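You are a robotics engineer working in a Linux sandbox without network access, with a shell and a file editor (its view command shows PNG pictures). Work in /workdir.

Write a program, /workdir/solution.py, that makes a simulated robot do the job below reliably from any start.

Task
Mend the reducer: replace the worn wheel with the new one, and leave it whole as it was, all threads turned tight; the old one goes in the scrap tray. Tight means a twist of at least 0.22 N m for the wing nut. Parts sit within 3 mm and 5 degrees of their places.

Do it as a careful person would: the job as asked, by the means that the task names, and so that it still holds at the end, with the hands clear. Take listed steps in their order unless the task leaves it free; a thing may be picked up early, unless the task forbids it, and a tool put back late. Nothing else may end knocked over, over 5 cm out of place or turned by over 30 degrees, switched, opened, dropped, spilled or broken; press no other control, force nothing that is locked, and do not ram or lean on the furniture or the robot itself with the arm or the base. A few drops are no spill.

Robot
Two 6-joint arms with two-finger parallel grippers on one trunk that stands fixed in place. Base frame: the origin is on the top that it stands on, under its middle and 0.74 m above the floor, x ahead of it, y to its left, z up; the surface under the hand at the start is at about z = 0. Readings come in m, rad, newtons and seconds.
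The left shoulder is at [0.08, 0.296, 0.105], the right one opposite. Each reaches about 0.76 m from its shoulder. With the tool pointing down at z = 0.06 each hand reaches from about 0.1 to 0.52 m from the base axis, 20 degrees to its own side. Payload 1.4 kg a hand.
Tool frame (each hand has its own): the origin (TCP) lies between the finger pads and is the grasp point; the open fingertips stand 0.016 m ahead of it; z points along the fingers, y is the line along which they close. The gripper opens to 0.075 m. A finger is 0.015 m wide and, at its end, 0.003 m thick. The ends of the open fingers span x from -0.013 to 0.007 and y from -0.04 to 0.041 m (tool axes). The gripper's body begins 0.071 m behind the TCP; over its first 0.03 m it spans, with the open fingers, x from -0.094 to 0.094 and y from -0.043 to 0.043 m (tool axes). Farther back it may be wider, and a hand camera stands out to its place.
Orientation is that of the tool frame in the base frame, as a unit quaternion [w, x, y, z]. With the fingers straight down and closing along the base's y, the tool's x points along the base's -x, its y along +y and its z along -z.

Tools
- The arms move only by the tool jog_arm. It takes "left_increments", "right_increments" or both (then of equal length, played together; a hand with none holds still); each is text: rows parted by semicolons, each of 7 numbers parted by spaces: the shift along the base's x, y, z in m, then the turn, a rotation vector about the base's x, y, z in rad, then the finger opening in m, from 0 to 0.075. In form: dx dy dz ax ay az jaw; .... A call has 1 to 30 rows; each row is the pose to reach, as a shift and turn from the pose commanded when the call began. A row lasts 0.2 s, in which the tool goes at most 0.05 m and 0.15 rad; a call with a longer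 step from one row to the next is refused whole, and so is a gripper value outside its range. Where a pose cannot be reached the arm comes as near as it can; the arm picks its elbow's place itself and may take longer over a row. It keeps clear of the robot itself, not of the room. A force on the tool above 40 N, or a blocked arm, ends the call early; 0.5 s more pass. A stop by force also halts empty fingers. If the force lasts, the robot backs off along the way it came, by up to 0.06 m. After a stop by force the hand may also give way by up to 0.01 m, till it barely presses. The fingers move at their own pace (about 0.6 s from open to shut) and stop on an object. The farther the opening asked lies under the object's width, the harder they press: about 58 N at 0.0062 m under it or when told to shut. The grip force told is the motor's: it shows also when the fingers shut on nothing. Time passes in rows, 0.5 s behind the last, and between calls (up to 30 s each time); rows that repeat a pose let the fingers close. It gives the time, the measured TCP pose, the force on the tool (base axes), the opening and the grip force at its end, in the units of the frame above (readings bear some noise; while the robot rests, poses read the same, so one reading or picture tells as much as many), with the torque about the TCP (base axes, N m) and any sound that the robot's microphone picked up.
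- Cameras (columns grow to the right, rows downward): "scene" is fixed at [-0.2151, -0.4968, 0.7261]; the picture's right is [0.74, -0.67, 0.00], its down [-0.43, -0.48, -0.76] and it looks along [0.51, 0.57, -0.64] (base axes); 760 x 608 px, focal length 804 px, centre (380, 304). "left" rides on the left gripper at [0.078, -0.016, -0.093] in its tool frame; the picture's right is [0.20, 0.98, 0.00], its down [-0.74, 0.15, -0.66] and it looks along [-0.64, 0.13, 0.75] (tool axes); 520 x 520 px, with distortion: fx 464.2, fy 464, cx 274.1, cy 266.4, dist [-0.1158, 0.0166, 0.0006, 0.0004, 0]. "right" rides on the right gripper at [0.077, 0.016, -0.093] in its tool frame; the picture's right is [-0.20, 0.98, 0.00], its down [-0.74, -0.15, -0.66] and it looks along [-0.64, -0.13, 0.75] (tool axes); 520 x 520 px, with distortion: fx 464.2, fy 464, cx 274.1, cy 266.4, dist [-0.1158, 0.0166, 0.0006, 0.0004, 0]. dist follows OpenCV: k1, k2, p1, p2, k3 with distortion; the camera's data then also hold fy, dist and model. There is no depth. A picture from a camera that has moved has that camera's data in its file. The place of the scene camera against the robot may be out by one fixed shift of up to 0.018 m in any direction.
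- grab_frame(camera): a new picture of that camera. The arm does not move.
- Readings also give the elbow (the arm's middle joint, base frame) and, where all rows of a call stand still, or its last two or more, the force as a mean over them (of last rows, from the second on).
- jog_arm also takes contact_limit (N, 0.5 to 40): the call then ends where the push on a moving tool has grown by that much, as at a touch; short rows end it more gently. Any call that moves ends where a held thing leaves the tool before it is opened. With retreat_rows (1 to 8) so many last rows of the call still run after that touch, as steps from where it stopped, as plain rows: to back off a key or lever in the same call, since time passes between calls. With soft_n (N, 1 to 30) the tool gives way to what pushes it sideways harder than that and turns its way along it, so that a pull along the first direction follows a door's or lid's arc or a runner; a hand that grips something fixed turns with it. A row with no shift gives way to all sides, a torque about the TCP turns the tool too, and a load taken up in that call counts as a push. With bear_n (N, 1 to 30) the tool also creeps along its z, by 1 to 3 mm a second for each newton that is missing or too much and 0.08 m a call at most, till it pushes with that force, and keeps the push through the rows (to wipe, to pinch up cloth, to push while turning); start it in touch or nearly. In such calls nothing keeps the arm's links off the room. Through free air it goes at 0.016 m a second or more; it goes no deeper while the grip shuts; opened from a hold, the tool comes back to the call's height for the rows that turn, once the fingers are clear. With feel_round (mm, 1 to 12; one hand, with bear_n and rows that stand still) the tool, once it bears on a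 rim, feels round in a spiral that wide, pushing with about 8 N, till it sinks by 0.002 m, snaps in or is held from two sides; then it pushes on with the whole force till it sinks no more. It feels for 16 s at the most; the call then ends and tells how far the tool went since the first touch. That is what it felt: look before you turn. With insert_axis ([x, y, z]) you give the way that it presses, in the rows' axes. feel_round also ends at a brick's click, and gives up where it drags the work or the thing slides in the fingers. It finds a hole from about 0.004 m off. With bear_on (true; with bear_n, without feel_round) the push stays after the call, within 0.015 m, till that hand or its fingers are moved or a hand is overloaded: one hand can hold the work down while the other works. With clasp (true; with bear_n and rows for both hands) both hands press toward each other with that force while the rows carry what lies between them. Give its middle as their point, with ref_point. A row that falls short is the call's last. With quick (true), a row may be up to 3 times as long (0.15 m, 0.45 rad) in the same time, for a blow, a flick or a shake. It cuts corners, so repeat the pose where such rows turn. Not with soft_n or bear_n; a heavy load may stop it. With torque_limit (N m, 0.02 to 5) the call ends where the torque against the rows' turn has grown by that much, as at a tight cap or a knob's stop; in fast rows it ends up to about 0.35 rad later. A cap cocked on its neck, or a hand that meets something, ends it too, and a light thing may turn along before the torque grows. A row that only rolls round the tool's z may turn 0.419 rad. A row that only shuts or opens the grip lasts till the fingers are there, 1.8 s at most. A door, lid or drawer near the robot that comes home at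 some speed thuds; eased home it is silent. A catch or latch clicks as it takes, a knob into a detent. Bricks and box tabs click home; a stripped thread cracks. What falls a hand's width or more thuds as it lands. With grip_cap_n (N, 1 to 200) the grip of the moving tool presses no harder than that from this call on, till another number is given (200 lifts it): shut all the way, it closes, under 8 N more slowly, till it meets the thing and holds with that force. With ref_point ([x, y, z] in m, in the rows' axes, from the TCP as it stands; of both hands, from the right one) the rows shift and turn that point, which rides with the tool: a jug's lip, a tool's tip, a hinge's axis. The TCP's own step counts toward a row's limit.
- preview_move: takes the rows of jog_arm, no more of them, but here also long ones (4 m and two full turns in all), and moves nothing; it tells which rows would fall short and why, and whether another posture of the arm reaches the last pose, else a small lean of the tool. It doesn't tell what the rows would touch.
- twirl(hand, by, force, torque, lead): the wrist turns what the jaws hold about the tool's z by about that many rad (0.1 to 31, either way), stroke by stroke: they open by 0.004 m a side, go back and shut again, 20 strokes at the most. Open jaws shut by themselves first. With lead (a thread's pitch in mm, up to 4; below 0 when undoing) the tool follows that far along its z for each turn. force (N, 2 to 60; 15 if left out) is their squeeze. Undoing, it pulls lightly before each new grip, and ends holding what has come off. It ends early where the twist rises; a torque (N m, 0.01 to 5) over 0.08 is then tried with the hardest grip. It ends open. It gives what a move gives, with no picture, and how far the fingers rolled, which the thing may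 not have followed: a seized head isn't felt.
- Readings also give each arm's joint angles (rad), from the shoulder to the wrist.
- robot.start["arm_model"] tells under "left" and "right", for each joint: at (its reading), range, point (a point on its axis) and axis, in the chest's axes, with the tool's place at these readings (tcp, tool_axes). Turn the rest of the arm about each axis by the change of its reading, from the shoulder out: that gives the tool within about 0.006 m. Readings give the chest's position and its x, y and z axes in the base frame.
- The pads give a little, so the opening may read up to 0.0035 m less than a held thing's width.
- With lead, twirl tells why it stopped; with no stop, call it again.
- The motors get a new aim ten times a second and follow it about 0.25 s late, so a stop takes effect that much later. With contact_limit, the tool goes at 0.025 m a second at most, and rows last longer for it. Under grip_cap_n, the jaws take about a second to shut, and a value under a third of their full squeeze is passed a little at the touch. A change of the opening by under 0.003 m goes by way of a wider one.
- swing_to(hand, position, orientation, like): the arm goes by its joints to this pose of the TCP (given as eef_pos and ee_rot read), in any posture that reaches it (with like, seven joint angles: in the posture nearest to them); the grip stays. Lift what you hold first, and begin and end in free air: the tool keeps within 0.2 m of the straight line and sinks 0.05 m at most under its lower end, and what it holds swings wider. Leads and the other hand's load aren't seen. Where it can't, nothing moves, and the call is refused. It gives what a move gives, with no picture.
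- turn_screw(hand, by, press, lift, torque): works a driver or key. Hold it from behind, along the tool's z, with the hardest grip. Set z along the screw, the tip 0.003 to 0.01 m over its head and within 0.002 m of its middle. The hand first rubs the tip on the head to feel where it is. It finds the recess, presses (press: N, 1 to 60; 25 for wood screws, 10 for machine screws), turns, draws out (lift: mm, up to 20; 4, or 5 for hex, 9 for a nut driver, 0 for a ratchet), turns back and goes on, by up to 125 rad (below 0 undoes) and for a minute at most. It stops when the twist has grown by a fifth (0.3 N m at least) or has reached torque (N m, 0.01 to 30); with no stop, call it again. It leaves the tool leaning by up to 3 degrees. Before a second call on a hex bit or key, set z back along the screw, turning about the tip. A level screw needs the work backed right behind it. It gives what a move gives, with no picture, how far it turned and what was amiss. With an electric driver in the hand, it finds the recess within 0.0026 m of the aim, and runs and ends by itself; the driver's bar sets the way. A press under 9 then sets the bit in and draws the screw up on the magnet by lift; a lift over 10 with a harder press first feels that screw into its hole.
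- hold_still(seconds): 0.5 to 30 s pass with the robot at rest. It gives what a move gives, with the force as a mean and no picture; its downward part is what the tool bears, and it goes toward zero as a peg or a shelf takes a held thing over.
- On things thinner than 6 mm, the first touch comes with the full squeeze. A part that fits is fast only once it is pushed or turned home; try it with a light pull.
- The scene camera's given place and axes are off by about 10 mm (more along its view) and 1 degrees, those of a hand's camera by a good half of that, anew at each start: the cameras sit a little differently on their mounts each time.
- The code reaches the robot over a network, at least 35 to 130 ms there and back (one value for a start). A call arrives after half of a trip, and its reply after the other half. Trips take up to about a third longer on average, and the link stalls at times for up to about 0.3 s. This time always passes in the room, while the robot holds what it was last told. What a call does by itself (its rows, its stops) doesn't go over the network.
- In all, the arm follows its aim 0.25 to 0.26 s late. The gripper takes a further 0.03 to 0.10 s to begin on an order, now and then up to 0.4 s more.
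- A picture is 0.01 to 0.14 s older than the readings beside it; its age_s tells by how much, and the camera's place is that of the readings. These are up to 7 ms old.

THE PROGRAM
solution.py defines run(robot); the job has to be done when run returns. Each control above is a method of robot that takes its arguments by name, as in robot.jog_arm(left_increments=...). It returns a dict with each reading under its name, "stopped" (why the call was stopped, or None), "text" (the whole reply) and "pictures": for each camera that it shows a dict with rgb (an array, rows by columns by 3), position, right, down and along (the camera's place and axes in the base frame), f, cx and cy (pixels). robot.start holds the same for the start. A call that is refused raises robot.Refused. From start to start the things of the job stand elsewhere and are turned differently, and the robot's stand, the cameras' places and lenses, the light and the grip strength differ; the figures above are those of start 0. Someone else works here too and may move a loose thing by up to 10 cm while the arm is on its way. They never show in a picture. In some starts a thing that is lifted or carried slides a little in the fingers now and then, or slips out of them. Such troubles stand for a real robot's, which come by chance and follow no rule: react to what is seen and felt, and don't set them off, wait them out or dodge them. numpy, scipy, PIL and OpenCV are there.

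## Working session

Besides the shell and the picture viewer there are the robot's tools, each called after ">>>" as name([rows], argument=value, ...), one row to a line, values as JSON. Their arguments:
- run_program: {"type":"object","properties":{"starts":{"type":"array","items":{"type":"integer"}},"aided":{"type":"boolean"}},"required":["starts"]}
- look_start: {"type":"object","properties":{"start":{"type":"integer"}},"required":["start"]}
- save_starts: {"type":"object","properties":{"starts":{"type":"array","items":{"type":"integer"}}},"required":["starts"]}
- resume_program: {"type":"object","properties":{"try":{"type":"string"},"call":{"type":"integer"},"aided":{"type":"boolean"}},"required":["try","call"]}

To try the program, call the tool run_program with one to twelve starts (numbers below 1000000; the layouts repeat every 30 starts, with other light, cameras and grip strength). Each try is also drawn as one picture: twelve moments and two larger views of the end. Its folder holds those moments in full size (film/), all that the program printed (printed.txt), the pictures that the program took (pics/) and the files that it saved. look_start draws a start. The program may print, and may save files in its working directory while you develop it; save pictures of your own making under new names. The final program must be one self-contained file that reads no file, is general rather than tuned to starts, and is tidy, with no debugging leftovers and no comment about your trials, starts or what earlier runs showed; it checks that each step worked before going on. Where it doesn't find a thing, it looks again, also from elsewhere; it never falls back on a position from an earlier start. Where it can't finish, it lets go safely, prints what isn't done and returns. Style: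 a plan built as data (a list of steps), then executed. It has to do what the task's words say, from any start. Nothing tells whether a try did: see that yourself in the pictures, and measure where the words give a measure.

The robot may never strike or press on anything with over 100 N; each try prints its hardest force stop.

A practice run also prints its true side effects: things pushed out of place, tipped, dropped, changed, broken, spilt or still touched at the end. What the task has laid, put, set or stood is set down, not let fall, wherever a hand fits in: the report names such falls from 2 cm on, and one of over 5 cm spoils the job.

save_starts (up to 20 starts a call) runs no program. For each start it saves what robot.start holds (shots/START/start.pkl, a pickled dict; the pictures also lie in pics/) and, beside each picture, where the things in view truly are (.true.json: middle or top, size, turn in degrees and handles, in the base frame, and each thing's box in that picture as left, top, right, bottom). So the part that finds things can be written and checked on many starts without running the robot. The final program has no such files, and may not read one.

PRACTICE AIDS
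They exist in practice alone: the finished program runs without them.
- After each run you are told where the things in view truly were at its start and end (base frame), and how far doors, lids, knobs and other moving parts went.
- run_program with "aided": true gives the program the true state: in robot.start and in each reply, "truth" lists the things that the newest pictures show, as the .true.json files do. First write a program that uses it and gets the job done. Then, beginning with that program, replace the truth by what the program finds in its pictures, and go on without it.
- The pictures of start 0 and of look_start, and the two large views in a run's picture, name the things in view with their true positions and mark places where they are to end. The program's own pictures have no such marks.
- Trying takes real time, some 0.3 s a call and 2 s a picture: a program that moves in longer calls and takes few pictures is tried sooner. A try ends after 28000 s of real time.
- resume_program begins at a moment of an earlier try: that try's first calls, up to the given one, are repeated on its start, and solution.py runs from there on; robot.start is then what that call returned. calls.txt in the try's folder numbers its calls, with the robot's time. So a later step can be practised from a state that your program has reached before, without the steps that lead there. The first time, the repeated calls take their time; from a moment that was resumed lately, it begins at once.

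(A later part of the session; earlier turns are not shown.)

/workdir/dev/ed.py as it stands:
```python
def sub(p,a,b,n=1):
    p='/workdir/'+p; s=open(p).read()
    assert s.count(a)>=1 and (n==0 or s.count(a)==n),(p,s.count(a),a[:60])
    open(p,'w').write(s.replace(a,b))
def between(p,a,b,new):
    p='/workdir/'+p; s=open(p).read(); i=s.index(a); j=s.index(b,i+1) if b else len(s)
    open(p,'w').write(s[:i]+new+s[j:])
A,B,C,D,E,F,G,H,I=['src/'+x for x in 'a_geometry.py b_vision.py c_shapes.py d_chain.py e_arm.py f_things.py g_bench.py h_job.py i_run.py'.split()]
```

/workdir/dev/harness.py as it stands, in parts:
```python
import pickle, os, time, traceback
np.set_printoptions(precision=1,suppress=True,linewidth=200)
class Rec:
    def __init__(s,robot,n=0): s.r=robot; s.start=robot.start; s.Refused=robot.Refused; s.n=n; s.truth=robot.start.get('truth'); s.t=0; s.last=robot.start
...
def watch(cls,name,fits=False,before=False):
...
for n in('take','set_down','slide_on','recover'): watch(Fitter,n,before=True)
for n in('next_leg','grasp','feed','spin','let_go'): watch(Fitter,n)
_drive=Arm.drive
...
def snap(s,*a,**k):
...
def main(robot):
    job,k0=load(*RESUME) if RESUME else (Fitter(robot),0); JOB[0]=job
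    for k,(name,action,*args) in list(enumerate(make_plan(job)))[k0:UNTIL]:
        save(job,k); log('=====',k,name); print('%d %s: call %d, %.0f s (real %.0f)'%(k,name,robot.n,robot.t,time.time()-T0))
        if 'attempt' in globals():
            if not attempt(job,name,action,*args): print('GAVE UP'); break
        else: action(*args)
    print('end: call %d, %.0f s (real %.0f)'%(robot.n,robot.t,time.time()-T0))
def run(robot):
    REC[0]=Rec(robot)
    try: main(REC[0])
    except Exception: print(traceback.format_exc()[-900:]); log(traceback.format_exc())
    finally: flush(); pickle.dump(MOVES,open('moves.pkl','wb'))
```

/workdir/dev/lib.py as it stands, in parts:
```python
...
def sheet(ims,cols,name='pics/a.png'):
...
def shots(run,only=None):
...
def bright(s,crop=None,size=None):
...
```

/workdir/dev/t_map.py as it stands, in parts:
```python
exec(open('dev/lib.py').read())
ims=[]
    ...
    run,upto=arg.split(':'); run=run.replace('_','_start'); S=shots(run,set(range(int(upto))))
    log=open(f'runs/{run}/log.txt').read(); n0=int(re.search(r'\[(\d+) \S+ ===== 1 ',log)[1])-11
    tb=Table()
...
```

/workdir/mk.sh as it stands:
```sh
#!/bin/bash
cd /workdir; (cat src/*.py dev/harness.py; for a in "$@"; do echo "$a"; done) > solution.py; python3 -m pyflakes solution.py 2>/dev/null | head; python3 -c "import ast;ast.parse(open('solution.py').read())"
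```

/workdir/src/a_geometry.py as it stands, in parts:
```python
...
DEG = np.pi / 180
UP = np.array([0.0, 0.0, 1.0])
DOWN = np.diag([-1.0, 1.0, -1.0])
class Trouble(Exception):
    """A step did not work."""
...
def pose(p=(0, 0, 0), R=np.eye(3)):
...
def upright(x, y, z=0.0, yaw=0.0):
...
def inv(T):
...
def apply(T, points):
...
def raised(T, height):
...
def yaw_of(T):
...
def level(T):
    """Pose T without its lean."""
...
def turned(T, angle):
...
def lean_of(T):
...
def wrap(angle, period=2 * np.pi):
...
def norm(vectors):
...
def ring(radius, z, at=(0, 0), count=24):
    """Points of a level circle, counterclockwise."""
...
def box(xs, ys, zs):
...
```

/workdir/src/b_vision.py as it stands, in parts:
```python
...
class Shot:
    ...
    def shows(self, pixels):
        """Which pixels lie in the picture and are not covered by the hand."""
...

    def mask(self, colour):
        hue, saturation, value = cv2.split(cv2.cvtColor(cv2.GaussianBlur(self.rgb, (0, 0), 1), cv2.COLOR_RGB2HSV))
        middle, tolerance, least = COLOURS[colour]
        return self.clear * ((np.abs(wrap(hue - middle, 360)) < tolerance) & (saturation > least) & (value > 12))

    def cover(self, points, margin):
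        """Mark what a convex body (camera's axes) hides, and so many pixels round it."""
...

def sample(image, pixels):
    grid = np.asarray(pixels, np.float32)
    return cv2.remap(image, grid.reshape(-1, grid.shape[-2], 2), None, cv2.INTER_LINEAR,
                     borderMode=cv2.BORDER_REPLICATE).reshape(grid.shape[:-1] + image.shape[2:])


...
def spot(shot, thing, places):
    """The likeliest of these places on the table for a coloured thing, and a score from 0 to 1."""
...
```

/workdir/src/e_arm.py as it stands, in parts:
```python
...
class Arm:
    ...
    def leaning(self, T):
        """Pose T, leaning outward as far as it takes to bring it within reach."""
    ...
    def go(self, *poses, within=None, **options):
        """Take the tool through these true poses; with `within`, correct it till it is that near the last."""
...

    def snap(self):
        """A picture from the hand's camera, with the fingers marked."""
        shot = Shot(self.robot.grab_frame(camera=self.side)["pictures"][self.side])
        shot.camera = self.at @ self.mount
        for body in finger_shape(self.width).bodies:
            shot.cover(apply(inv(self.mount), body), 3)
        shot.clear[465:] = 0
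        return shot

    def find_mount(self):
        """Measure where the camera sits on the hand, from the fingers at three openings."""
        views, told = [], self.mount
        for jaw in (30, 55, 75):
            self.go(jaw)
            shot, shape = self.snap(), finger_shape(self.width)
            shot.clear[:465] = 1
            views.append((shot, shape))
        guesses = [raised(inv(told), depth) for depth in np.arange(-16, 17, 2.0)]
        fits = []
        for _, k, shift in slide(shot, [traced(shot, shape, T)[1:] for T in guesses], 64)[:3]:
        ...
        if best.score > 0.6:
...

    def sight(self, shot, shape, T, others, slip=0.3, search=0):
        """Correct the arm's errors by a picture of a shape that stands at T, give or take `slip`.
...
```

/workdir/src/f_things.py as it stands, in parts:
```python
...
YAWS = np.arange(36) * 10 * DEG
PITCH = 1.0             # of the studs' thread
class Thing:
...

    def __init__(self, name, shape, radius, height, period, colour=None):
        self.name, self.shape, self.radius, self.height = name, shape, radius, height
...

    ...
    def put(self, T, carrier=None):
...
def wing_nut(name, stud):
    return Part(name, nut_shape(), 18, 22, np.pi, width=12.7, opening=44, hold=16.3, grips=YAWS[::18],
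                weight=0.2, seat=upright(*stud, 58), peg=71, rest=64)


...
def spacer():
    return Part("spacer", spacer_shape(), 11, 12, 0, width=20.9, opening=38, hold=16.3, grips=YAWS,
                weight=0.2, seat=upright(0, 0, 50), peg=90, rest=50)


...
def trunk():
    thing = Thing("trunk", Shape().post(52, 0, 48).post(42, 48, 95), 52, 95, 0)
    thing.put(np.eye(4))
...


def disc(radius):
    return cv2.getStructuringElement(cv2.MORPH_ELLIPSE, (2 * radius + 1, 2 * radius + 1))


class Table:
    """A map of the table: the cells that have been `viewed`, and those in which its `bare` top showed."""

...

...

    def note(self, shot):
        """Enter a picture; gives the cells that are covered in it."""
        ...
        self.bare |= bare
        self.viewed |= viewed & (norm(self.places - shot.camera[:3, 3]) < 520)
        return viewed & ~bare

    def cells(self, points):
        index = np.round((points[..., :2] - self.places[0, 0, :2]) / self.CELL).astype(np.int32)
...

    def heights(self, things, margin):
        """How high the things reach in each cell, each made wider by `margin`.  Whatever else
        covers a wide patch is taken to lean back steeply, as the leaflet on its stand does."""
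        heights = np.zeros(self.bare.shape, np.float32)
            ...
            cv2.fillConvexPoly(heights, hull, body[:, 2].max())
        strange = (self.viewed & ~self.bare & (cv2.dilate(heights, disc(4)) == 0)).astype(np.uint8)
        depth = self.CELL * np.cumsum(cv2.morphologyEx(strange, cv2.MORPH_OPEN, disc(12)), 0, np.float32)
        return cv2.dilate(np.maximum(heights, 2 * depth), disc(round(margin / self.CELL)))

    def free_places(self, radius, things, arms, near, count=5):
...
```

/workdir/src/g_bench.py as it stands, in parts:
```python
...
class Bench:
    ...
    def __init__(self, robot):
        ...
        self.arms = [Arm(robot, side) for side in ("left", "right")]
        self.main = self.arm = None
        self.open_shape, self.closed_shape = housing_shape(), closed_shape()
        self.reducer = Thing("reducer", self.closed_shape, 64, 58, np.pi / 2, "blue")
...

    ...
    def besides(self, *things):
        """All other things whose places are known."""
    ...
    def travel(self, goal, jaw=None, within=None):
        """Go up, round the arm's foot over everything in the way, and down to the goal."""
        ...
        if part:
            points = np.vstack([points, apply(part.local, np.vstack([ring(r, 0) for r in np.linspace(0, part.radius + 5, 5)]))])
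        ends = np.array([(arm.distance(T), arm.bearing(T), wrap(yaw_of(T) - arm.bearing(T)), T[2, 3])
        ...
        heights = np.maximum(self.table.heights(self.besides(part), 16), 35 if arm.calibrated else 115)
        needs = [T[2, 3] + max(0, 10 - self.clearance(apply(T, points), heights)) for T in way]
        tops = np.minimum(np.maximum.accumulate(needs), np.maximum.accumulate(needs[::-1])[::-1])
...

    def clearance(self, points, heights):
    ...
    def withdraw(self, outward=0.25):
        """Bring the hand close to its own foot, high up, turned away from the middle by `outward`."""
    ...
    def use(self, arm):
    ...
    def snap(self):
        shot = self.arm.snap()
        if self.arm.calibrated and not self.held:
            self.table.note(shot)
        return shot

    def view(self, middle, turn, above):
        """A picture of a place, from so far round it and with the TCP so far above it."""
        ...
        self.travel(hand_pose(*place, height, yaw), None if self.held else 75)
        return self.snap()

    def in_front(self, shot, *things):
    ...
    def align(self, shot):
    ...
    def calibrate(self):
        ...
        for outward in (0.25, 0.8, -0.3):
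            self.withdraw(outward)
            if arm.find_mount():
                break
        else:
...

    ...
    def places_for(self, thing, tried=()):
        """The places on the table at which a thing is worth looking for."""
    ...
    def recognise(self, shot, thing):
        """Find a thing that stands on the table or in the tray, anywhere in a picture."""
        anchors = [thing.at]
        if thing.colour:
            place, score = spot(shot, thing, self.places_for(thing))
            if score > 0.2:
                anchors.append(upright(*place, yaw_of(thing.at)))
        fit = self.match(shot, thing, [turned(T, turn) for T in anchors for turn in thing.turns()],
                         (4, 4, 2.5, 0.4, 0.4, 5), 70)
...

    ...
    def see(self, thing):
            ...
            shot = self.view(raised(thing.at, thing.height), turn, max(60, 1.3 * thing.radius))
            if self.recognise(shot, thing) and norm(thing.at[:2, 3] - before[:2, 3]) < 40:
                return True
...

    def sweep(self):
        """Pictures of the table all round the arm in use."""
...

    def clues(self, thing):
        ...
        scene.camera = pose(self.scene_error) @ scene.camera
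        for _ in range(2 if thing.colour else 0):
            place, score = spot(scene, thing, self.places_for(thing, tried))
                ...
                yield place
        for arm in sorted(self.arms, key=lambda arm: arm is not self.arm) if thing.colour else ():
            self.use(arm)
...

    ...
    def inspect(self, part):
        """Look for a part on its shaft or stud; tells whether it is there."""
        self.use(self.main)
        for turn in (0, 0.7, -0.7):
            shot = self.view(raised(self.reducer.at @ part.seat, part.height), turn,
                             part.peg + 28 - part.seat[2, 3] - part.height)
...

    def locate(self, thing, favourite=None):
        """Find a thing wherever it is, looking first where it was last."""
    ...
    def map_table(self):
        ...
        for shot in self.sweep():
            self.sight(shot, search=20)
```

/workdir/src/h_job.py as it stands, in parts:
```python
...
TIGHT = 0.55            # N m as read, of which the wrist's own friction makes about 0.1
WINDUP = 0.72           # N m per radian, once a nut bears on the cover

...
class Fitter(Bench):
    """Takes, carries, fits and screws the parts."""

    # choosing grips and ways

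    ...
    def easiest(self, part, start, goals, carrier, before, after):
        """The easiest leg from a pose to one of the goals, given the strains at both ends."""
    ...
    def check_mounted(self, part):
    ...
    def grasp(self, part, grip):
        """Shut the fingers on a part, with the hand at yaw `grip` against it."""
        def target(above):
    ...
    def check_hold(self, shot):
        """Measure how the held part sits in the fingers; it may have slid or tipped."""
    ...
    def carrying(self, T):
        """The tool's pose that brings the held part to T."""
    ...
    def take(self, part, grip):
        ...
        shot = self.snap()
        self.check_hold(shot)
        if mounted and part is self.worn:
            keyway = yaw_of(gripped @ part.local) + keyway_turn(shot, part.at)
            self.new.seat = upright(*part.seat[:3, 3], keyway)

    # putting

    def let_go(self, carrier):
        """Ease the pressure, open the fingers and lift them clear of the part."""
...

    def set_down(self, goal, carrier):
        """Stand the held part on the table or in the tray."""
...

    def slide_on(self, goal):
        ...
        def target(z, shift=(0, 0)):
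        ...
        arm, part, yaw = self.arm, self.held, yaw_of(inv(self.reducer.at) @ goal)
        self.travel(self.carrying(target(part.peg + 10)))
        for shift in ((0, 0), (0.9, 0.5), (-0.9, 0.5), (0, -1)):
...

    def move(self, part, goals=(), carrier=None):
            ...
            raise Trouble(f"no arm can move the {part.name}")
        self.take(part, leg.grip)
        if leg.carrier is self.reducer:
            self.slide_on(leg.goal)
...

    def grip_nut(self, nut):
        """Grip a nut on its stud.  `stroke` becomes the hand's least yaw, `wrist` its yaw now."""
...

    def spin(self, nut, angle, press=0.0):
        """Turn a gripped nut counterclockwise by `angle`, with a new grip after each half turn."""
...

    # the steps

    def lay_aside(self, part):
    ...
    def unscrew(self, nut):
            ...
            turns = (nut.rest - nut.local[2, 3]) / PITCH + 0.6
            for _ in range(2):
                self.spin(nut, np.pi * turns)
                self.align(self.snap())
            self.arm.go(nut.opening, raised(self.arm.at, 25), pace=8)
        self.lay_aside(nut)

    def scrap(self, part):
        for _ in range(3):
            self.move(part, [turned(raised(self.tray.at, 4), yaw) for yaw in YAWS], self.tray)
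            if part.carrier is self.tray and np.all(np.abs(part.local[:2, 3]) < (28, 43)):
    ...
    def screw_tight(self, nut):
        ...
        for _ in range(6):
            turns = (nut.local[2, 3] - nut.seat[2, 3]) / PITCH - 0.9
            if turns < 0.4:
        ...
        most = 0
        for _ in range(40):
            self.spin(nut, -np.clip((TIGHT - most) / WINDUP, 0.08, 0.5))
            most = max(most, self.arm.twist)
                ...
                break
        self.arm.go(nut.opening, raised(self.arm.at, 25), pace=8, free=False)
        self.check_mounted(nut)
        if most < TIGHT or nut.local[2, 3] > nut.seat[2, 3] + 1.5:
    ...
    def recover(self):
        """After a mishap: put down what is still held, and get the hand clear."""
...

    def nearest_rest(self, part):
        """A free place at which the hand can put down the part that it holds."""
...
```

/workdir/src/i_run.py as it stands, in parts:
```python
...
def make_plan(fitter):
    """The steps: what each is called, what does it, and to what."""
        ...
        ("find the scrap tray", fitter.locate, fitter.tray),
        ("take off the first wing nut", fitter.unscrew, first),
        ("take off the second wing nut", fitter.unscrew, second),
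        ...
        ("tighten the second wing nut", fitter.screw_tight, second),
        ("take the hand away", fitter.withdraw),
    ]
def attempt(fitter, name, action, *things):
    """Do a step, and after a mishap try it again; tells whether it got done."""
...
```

View /workdir/pics/a.png

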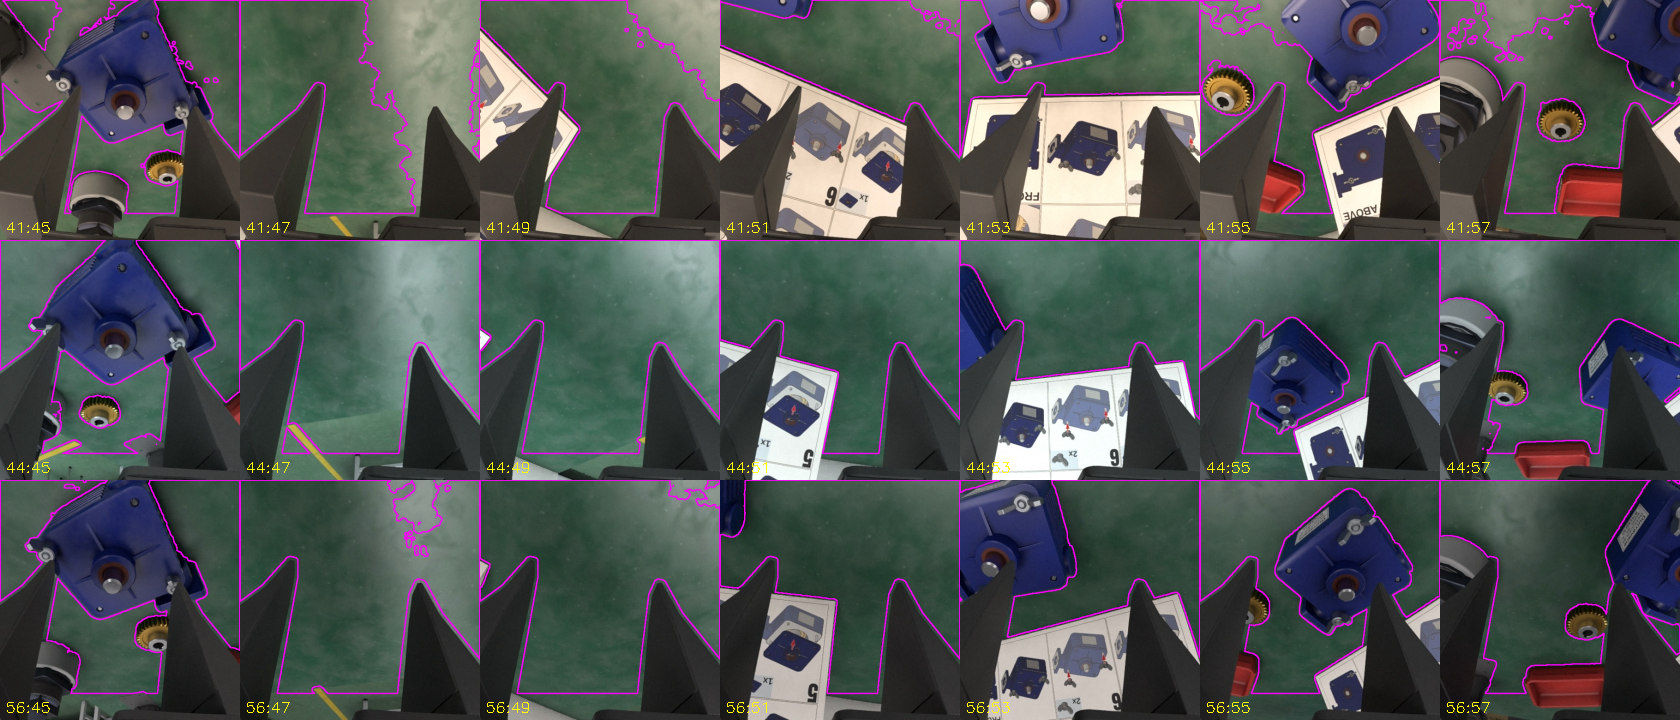

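```bash
cd /workdir && cat > /tmp/e.py <<'E'
exec(open('/workdir/dev/ed.py').read())
sub(F,'''        strange = (self.viewed & ~self.bare & (cv2.dilate(heights, disc(4)) == 0)).astype(np.uint8)
        depth = self.CELL * np.cumsum(cv2.morphologyEx(strange, cv2.MORPH_OPEN, disc(12)), 0, np.float32)
        return cv2.dilate(np.maximum(heights, 2 * depth), disc(round(margin / self.CELL)))
''','''        hidden = self.viewed & (np.cumsum(self.bare[::-1], 0)[::-1] < 4) & (cv2.dilate(heights, disc(4)) == 0)
        hidden = cv2.morphologyEx(hidden.astype(np.uint8), cv2.MORPH_OPEN, np.ones((3, 40)))
        slope = 2 * self.CELL * np.cumsum(cv2.dilate(hidden, np.ones((1, 21))), 0, np.float32)
        return cv2.dilate(np.maximum(heights, slope), disc(round(margin / self.CELL)))
''')
sub(F,'''        hidden = cv2.morphologyEx(hidden.astype(np.uint8), cv2.MORPH_OPEN, np.ones((3, 40)))
''','''        _, patches, sizes, _ = cv2.connectedComponentsWithStats(hidden.astype(np.uint8))
        hidden = (hidden & (self.CELL * sizes[patches, cv2.CC_STAT_WIDTH] > 240)).astype(np.uint8)
''')
sub(F,'''Whatever else
        covers a wide patch is taken to lean back steeply, as the leaflet on its stand does."""''','''Whatever hides a
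        wide part of the table's back is taken to lean back steeply, as the leaflet on its stand does."""''')
sub(F,"        self.viewed |= viewed & (norm(self.places - shot.camera[:3, 3]) < 520)\n","        self.viewed |= viewed\n")
E
python3 /tmp/e.py; sed -i 's/\[1\])-11/[1])/' dev/t_map.py; python3 dev/t_map.py 023_30:58 023_31:62 023_32:62 023_35:146 023_41:62 023_44:62 023_52:58 023_53:99 023_56:62
```

```text
(no output)
```

View /workdir/pics/a.png

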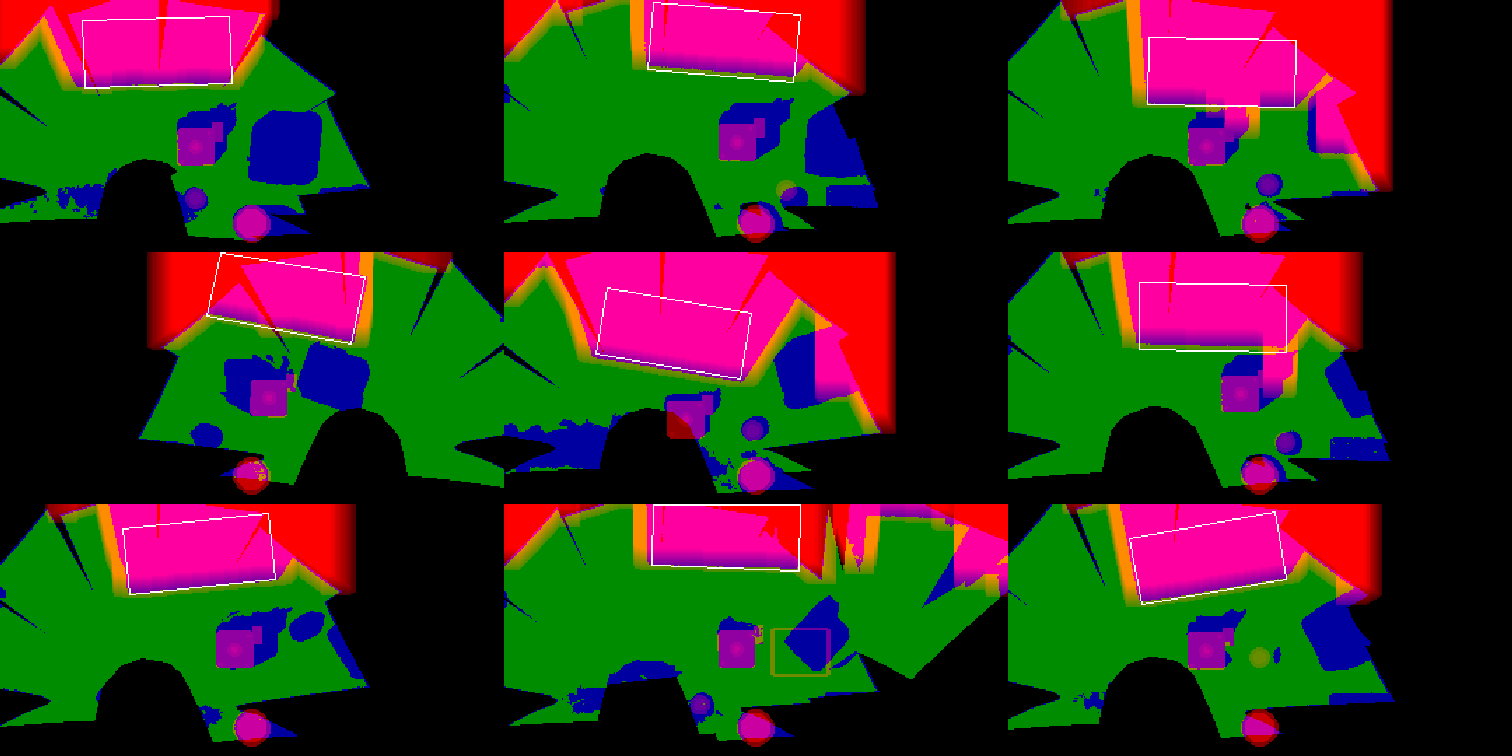

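```bash
cd /workdir && cat > /tmp/e.py <<'E'
exec(open('/workdir/dev/ed.py').read())
between(F,'        hidden = self.viewed &','        return cv2.dilate(np.maximum','''        hidden = ~self.bare & (np.cumsum(self.bare[::-1], 0)[::-1] < 4) & (cv2.dilate(heights, disc(4)) == 0)
        hidden = cv2.morphologyEx(hidden * cv2.dilate(np.uint8(self.viewed), disc(3)), cv2.MORPH_OPEN, disc(12))
        slope = 2 * self.CELL * np.cumsum(cv2.dilate(hidden, np.ones((1, 17))), 0, np.float32)
''')
E
python3 /tmp/e.py; python3 dev/t_map.py 023_30:58 023_31:62 023_32:62 023_35:146 023_41:62 023_44:62 023_52:58 023_53:99 023_56:62
```

```text
(no output)
```

View /workdir/pics/a.png

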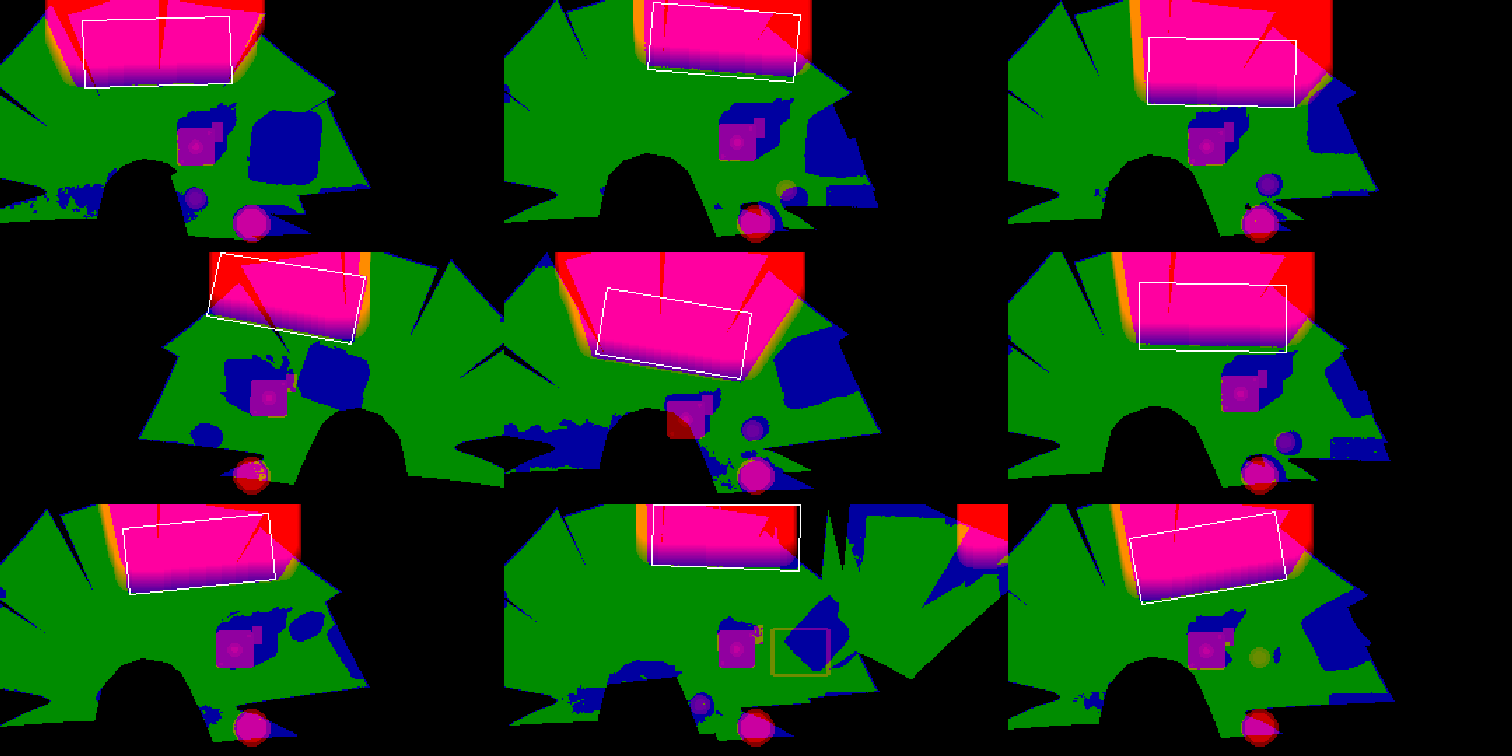

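```bash
cd /workdir && cat > /tmp/t.py <<'E'
exec(open('dev/lib.py').read())
def busy(s):
    g=cv2.medianBlur(s.rgb.max(2),5)
    e=cv2.morphologyEx(np.log(g+25),cv2.MORPH_GRADIENT,disc(2))>0.3
    return cv2.morphologyEx(e*cv2.erode(s.clear,disc(2)),cv2.MORPH_CLOSE,disc(6))
ims=[]
for run in ('023_start30','023_start31','023_start35','023_start44','023_start52','023_start53','023_start56','023_start32'):
    log=open(f'runs/{run}/log.txt').read()
    ns=[int(x) for x in re.findall(r'\[(\d+) \S+ +recognise .*(?:nut|spacer)',log)][:2]+[47]
    for n,s in shots(run,set(ns)).items():
        im=bright(s).copy(); m=busy(s)
        cv2.drawContours(im,cv2.findContours(m,cv2.RETR_LIST,cv2.CHAIN_APPROX_NONE)[0],-1,(255,0,255),2)
        im=cv2.resize(im,(250,250),interpolation=cv2.INTER_AREA); cv2.putText(im,f'{run[-2:]}:{n}',(5,242),0,0.5,(255,255,0),1); ims.append(im)
sheet(ims[:21],7)
E
python3 /tmp/t.py
```

```text
(no output)
```

View /workdir/pics/a.png

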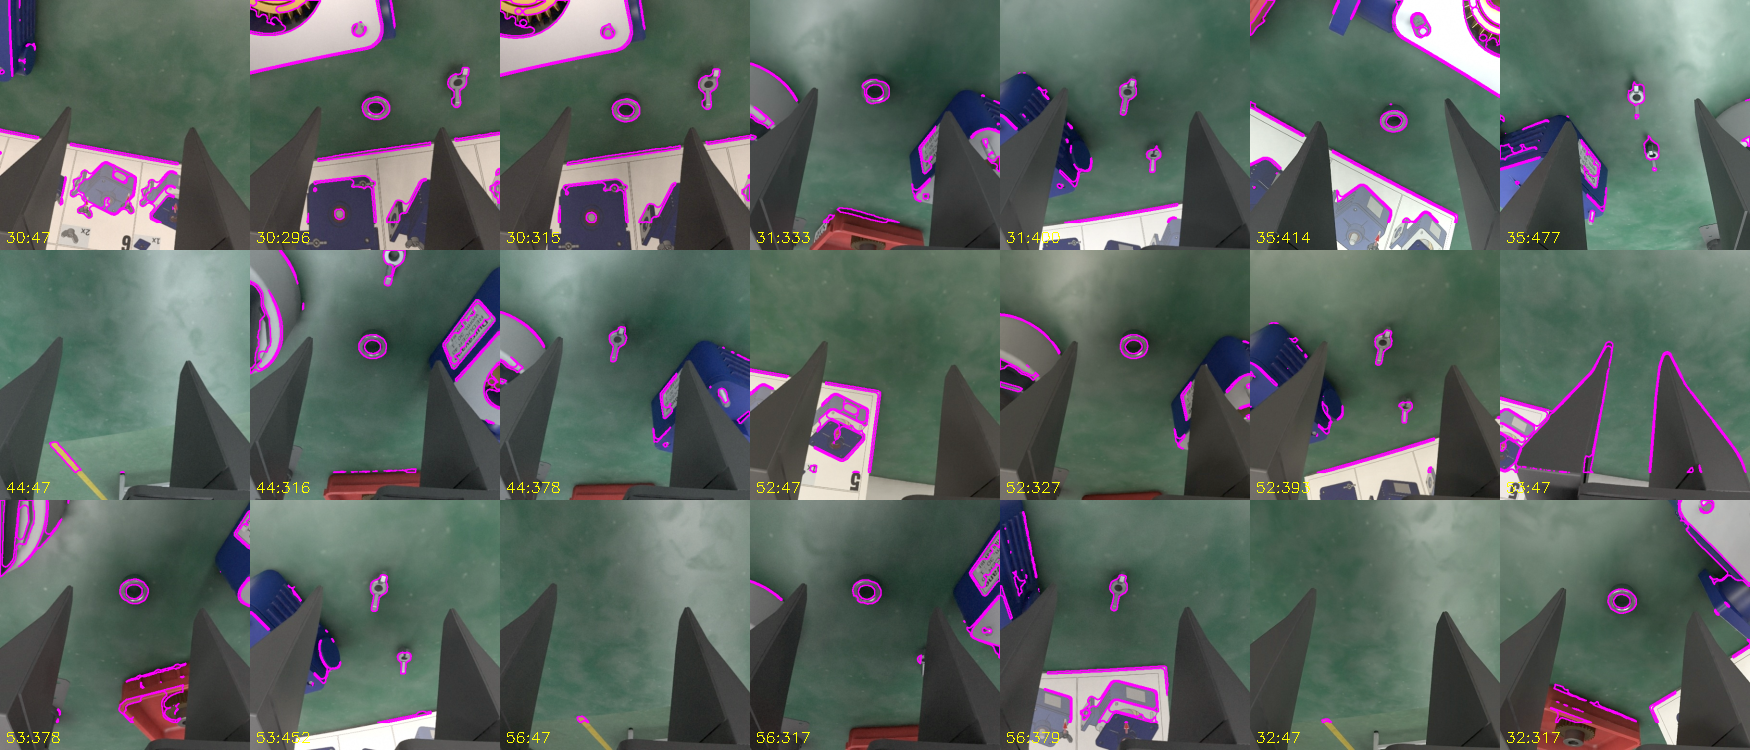

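```bash
cd /workdir && cat > /tmp/e.py <<'E'
exec(open('/workdir/dev/ed.py').read())
between(F,'def disc(','class Table:','')
sub(B,'''def sample(image''','''def disc(radius):
    return cv2.getStructuringElement(cv2.MORPH_ELLIPSE, (2 * radius + 1, 2 * radius + 1))


def sample(image''')
sub(B,'''    def mask(self, colour):
''','''    def mask(self, colour):
        """The pixels of a colour.  Steel has none, and is told by its sharp contrasts."""
        if colour == "steel":
            contrast = cv2.morphologyEx(np.log(cv2.medianBlur(self.rgb.max(2), 5) + 25), cv2.MORPH_GRADIENT, disc(2))
            return cv2.morphologyEx((contrast > 0.3) * cv2.erode(self.clear, disc(2)), cv2.MORPH_CLOSE, disc(6))
''')
sub(F,'period, colour=None)','period, colour)')
sub(F,'18, 22, np.pi, width','18, 22, np.pi, "steel", width')
sub(F,'11, 12, 0, width','11, 12, 0, "steel", width')
sub(F,'52, 95, 0)','52, 95, 0, None)')
between(F,'    def note(self, shot)','    def cells(','''    def showing(self, shot, mask):
        """The cells that fall on a mask in a picture."""
        pixels = shot.pixels(self.places)
        return shot.shows(pixels) & (sample(mask, pixels) > 0)

    def note(self, shot):
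        self.viewed |= self.showing(shot, shot.clear)
        self.bare |= self.showing(shot, cv2.erode(shot.mask("green"), disc(2)))

''')
between(G,'    def snap(self)','    def view(','')
sub(G,'''        return self.snap()
''','''        return arm.snap()
''')
sub(G,'''            self.withdraw(outward)
            yield self.snap()
''','''            self.withdraw(outward)
            yield self.arm.snap()
''')
sub(G,'''            if self.recognise(shot, thing) and norm''','''            if self.arm.calibrated and not self.held:
                self.table.note(shot)
            if self.recognise(shot, thing) and norm''')
sub(G,'''            self.sight(shot, search=20)
''','''            self.sight(shot, search=20)
            self.table.note(shot)
''')
sub(G,'for _ in range(2 if thing.colour else 0):','for _ in range(2):')
sub(G,' if thing.colour else ():',':')
sub(G,'''        anchors = [thing.at]
        if thing.colour:
            place, score = spot(shot, thing, self.places_for(thing))
            if score > 0.2:
                anchors.append(upright(*place, yaw_of(thing.at)))
''','''        place, score = spot(shot, thing, self.places_for(thing))
        anchors = [thing.at, upright(*place, yaw_of(thing.at))] if score > 0.2 else [thing.at]
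''')
sub(G,'''    def sweep(self):''','''    def vacant(self, T, radius):
        """Look whether the table is still empty round T."""
        shot = self.view(T, 0, 100)
        for thing in self.besides():
            for body in thing.shape.bodies:
                shot.cover(apply(inv(shot.camera) @ thing.at, body), 14)
        taken = self.table.showing(shot, shot.mask("steel")) & (norm(self.table.places - T[:3, 3]) < radius + 4)
        if taken.sum() > 5:
            self.table.bare &= cv2.dilate(np.uint8(taken), disc(10)) == 0
        return taken.sum() <= 5

    def sweep(self):''')
sub(G,"ring(r, 0) for r in np.linspace(0, part.radius + 5, 5)]))])","ring(r, -8) for r in np.linspace(0, part.radius + 5, 5)]))])")
sub(G,"needs = [T[2, 3] + max(0, 10 - self.clearance(apply(T, points), heights)) for T in way]",
      "needs = [max(T[2, 3], min(T[2, 3] + 10 - self.clearance(apply(T, points), heights), 165)) for T in way]")
sub(H,'self.snap()','self.arm.snap()',0)
sub(H,'self.travel(self.carrying(target(part.peg + 10)))','self.travel(self.carrying(target(part.peg + 16)))')
sub(H,'''                self.check_hold(shot)
                self.align(shot)
''','''                self.check_hold(shot)
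                if lean_of(pose(R=DOWN) @ part.local) > 7 * DEG:
                    raise Trouble(f"the {part.name} has tipped in the fingers")
                self.align(shot)
''')
sub(H,'''        self.take(part, leg.grip)
''','''        if not leg.carrier and not self.vacant(leg.goal, part.radius):
            raise Trouble(f"the place for the {part.name} is taken")
        self.take(part, leg.grip)
''')
between(H,'    def grip_nut(','    def spin(','''    def stroke_for(self, nut):
        """The hand's least yaw in the easiest half turn that it can give a nut; None if it has no room."""
        strain = self.strain(self.main, nut, self.reducer.at @ nut.seat, self.reducer)
        totals = sum(np.roll(strain, -k) for k in range(len(YAWS) // 2 + 1))
        return YAWS[np.argmin(totals)] if np.isfinite(totals).any() else None

    def grip_nut(self, nut):
        self.check_mounted(nut)
        self.stroke = self.stroke_for(nut)
        if self.stroke is None:
            raise Trouble(f"the hand has no room to turn the {nut.name}")
        self.wrist = self.stroke + (yaw_of(nut.at) - self.stroke) % np.pi
        self.grasp(nut, self.wrist - yaw_of(nut.at))

''')
sub(H,'''    """Takes, carries, fits and screws the parts."""
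''','''    """Takes, carries, fits and screws the parts.  While a nut is gripped, `wrist` is the
    hand's yaw, which ranges over a half turn from `stroke`."""

    stroke = wrist = None
''')
sub(H,'''    # the steps
''','''    def swivel(self, yaw):
        """Turn the closed reducer where it stands, by the boss of its cover, till it has this yaw."""
        reducer, cover = self.reducer, self.cover
        for _ in range(4):
            angle = wrap(yaw - yaw_of(reducer.at))
            if abs(angle) < 3 * DEG:
                return
            strain = self.strain(self.main, cover, cover.at, reducer)
            self.grasp(cover, self.easiest(cover, cover.at, [turned(cover.at, angle)], reducer, strain, strain).grip)
            start, turns = self.arm.at, np.arange(0, abs(angle) + 0.1, 0.04) * np.sign(angle)
            self.arm.go(*[turned(start, turn) for turn in turns], free=False)
            reducer.put(level(self.arm.at @ inv(start) @ reducer.at))
            reducer.local[2, 3] = 0
            self.release(cover)
            self.check_mounted(cover)
        raise Trouble("the reducer does not turn")

    # the steps

    def make_room(self):
        """If a nut is too near the arm's foot, turn the reducer, the way in which its flange is freest."""
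        def room(angle):
            flange = box((17, 66), [-76], [0])
            return min(self.clearance(apply(turned(self.reducer.at, turn), flange), heights)
                       for turn in np.linspace(0, angle, 15))
        self.check_mounted(self.cover)
        if any(self.stroke_for(nut) is None for nut in self.nuts):
            heights = self.table.heights([self.new, self.tray], 12)
            self.swivel(self.first_yaw + max(-1.3, 1.3, key=room))

    def turn_back(self):
        self.check_mounted(self.cover)
        self.swivel(self.first_yaw)
''')
sub(G,'''        self.main = self.arm = None
''','''        self.main = self.arm = self.first_yaw = None
''')
sub(G,'''        self.use(self.main)
        place, score = spot(Shot''','''        self.use(self.main)
        self.first_yaw = yaw_of(self.reducer.at)
        place, score = spot(Shot''')
between(H,'    def let_go(','    def set_down(','''    def release(self, part):
        """Ease the pressure, open the fingers and lift them clear of a part."""
        self.arm.weight = 0
        self.arm.go(part.opening, free=False)
        self.arm.go(self.arm.leaning(raised(self.arm.at, 28)), pace=8)

    def let_go(self, carrier):
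        part = self.held
        self.put(part, level(part.at), carrier)
        self.release(part)

''')
sub(H,'''            self.arm.go(nut.opening, raised(self.arm.at, 25), pace=8)
''','''            self.release(nut)
''')
sub(H,'''        self.arm.go(nut.opening, raised(self.arm.at, 25), pace=8, free=False)
''','''        self.release(nut)
''')
sub(H,'WINDUP = 0.72           # N m per radian, once a nut bears on the cover','WINDUP = 2.0            # N m per radian at most, once a nut bears on the cover')
sub(H,'/ PITCH - 0.9','/ PITCH - 0.6')
sub(H,'''        for _ in range(40):
            self.spin(nut, -np.clip((TIGHT - most) / WINDUP, 0.08, 0.5))''','''        for _ in range(70):
            self.spin(nut, -max((TIGHT - most) / WINDUP, 0.08))''')
sub(H,'''    def scrap(self, part):
''','''    def scrap(self, part):
        self.locate(self.tray)
''')
sub(H,'''    def nearest_rest(''','''    def give_up(self):
        self.recover()
        if self.arm:
            self.withdraw()

    def nearest_rest(''')
open('/workdir/'+I,'a').write('''def run(robot):
    fitter = Fitter(robot)
    plan = make_plan(fitter)
    for index, step in enumerate(plan):
        if not attempt(fitter, *step):
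            attempt(fitter, "let go", fitter.give_up)
            print("Not done: " + "; ".join(name for name, *_ in plan[index:]))
            return
    print("The reducer is mended.")
''')
sub('dev/harness.py',"; print('%d %s: call %d, %.0f s (real %.0f)'%(k,name,robot.n,robot.t,time.time()-T0))","")
sub('dev/harness.py',"print('GAVE UP'); break","print('GAVE UP'); attempt(job,'let go',job.give_up); break")
sub('dev/harness.py',"for n in('next_leg',","watch(Bench,'vacant'); watch(Fitter,'swivel',before=True)\nfor n in('stroke_for','next_leg',")
sub('dev/harness.py',"import pickle, os","\n\nimport pickle, os")
E
python3 /tmp/e.py; tail -c 700 src/i_run.py; ./mk.sh
```

```text
 *things):
    """Do a step, and after a mishap try it again; tells whether it got done."""
    for mishaps in range(5):
        try:
            if mishaps:
                fitter.recover()
            action(*things)
            return True
        except (Trouble, fitter.robot.Refused) as trouble:
            print(f"{name}: {trouble}")
    return False


def run(robot):
    fitter = Fitter(robot)
    plan = make_plan(fitter)
    for index, step in enumerate(plan):
        if not attempt(fitter, *step):
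            attempt(fitter, "let go", fitter.give_up)
            print("Not done: " + "; ".join(name for name, *_ in plan[index:]))
            return
    print("The reducer is mended.")
```

```bash
cd /workdir && cat > /tmp/e.py <<'E'
exec(open('/workdir/dev/ed.py').read())
sub(I,'''        ("take off the first''','''        ("make room to turn the wing nuts", fitter.make_room),
        ("take off the first''')
sub(I,'''        ("take the hand away"''','''        ("leave the reducer standing as it did", fitter.turn_back),
        ("take the hand away"''')
E
python3 /tmp/e.py; ./mk.sh
```

```text
(no output)
```

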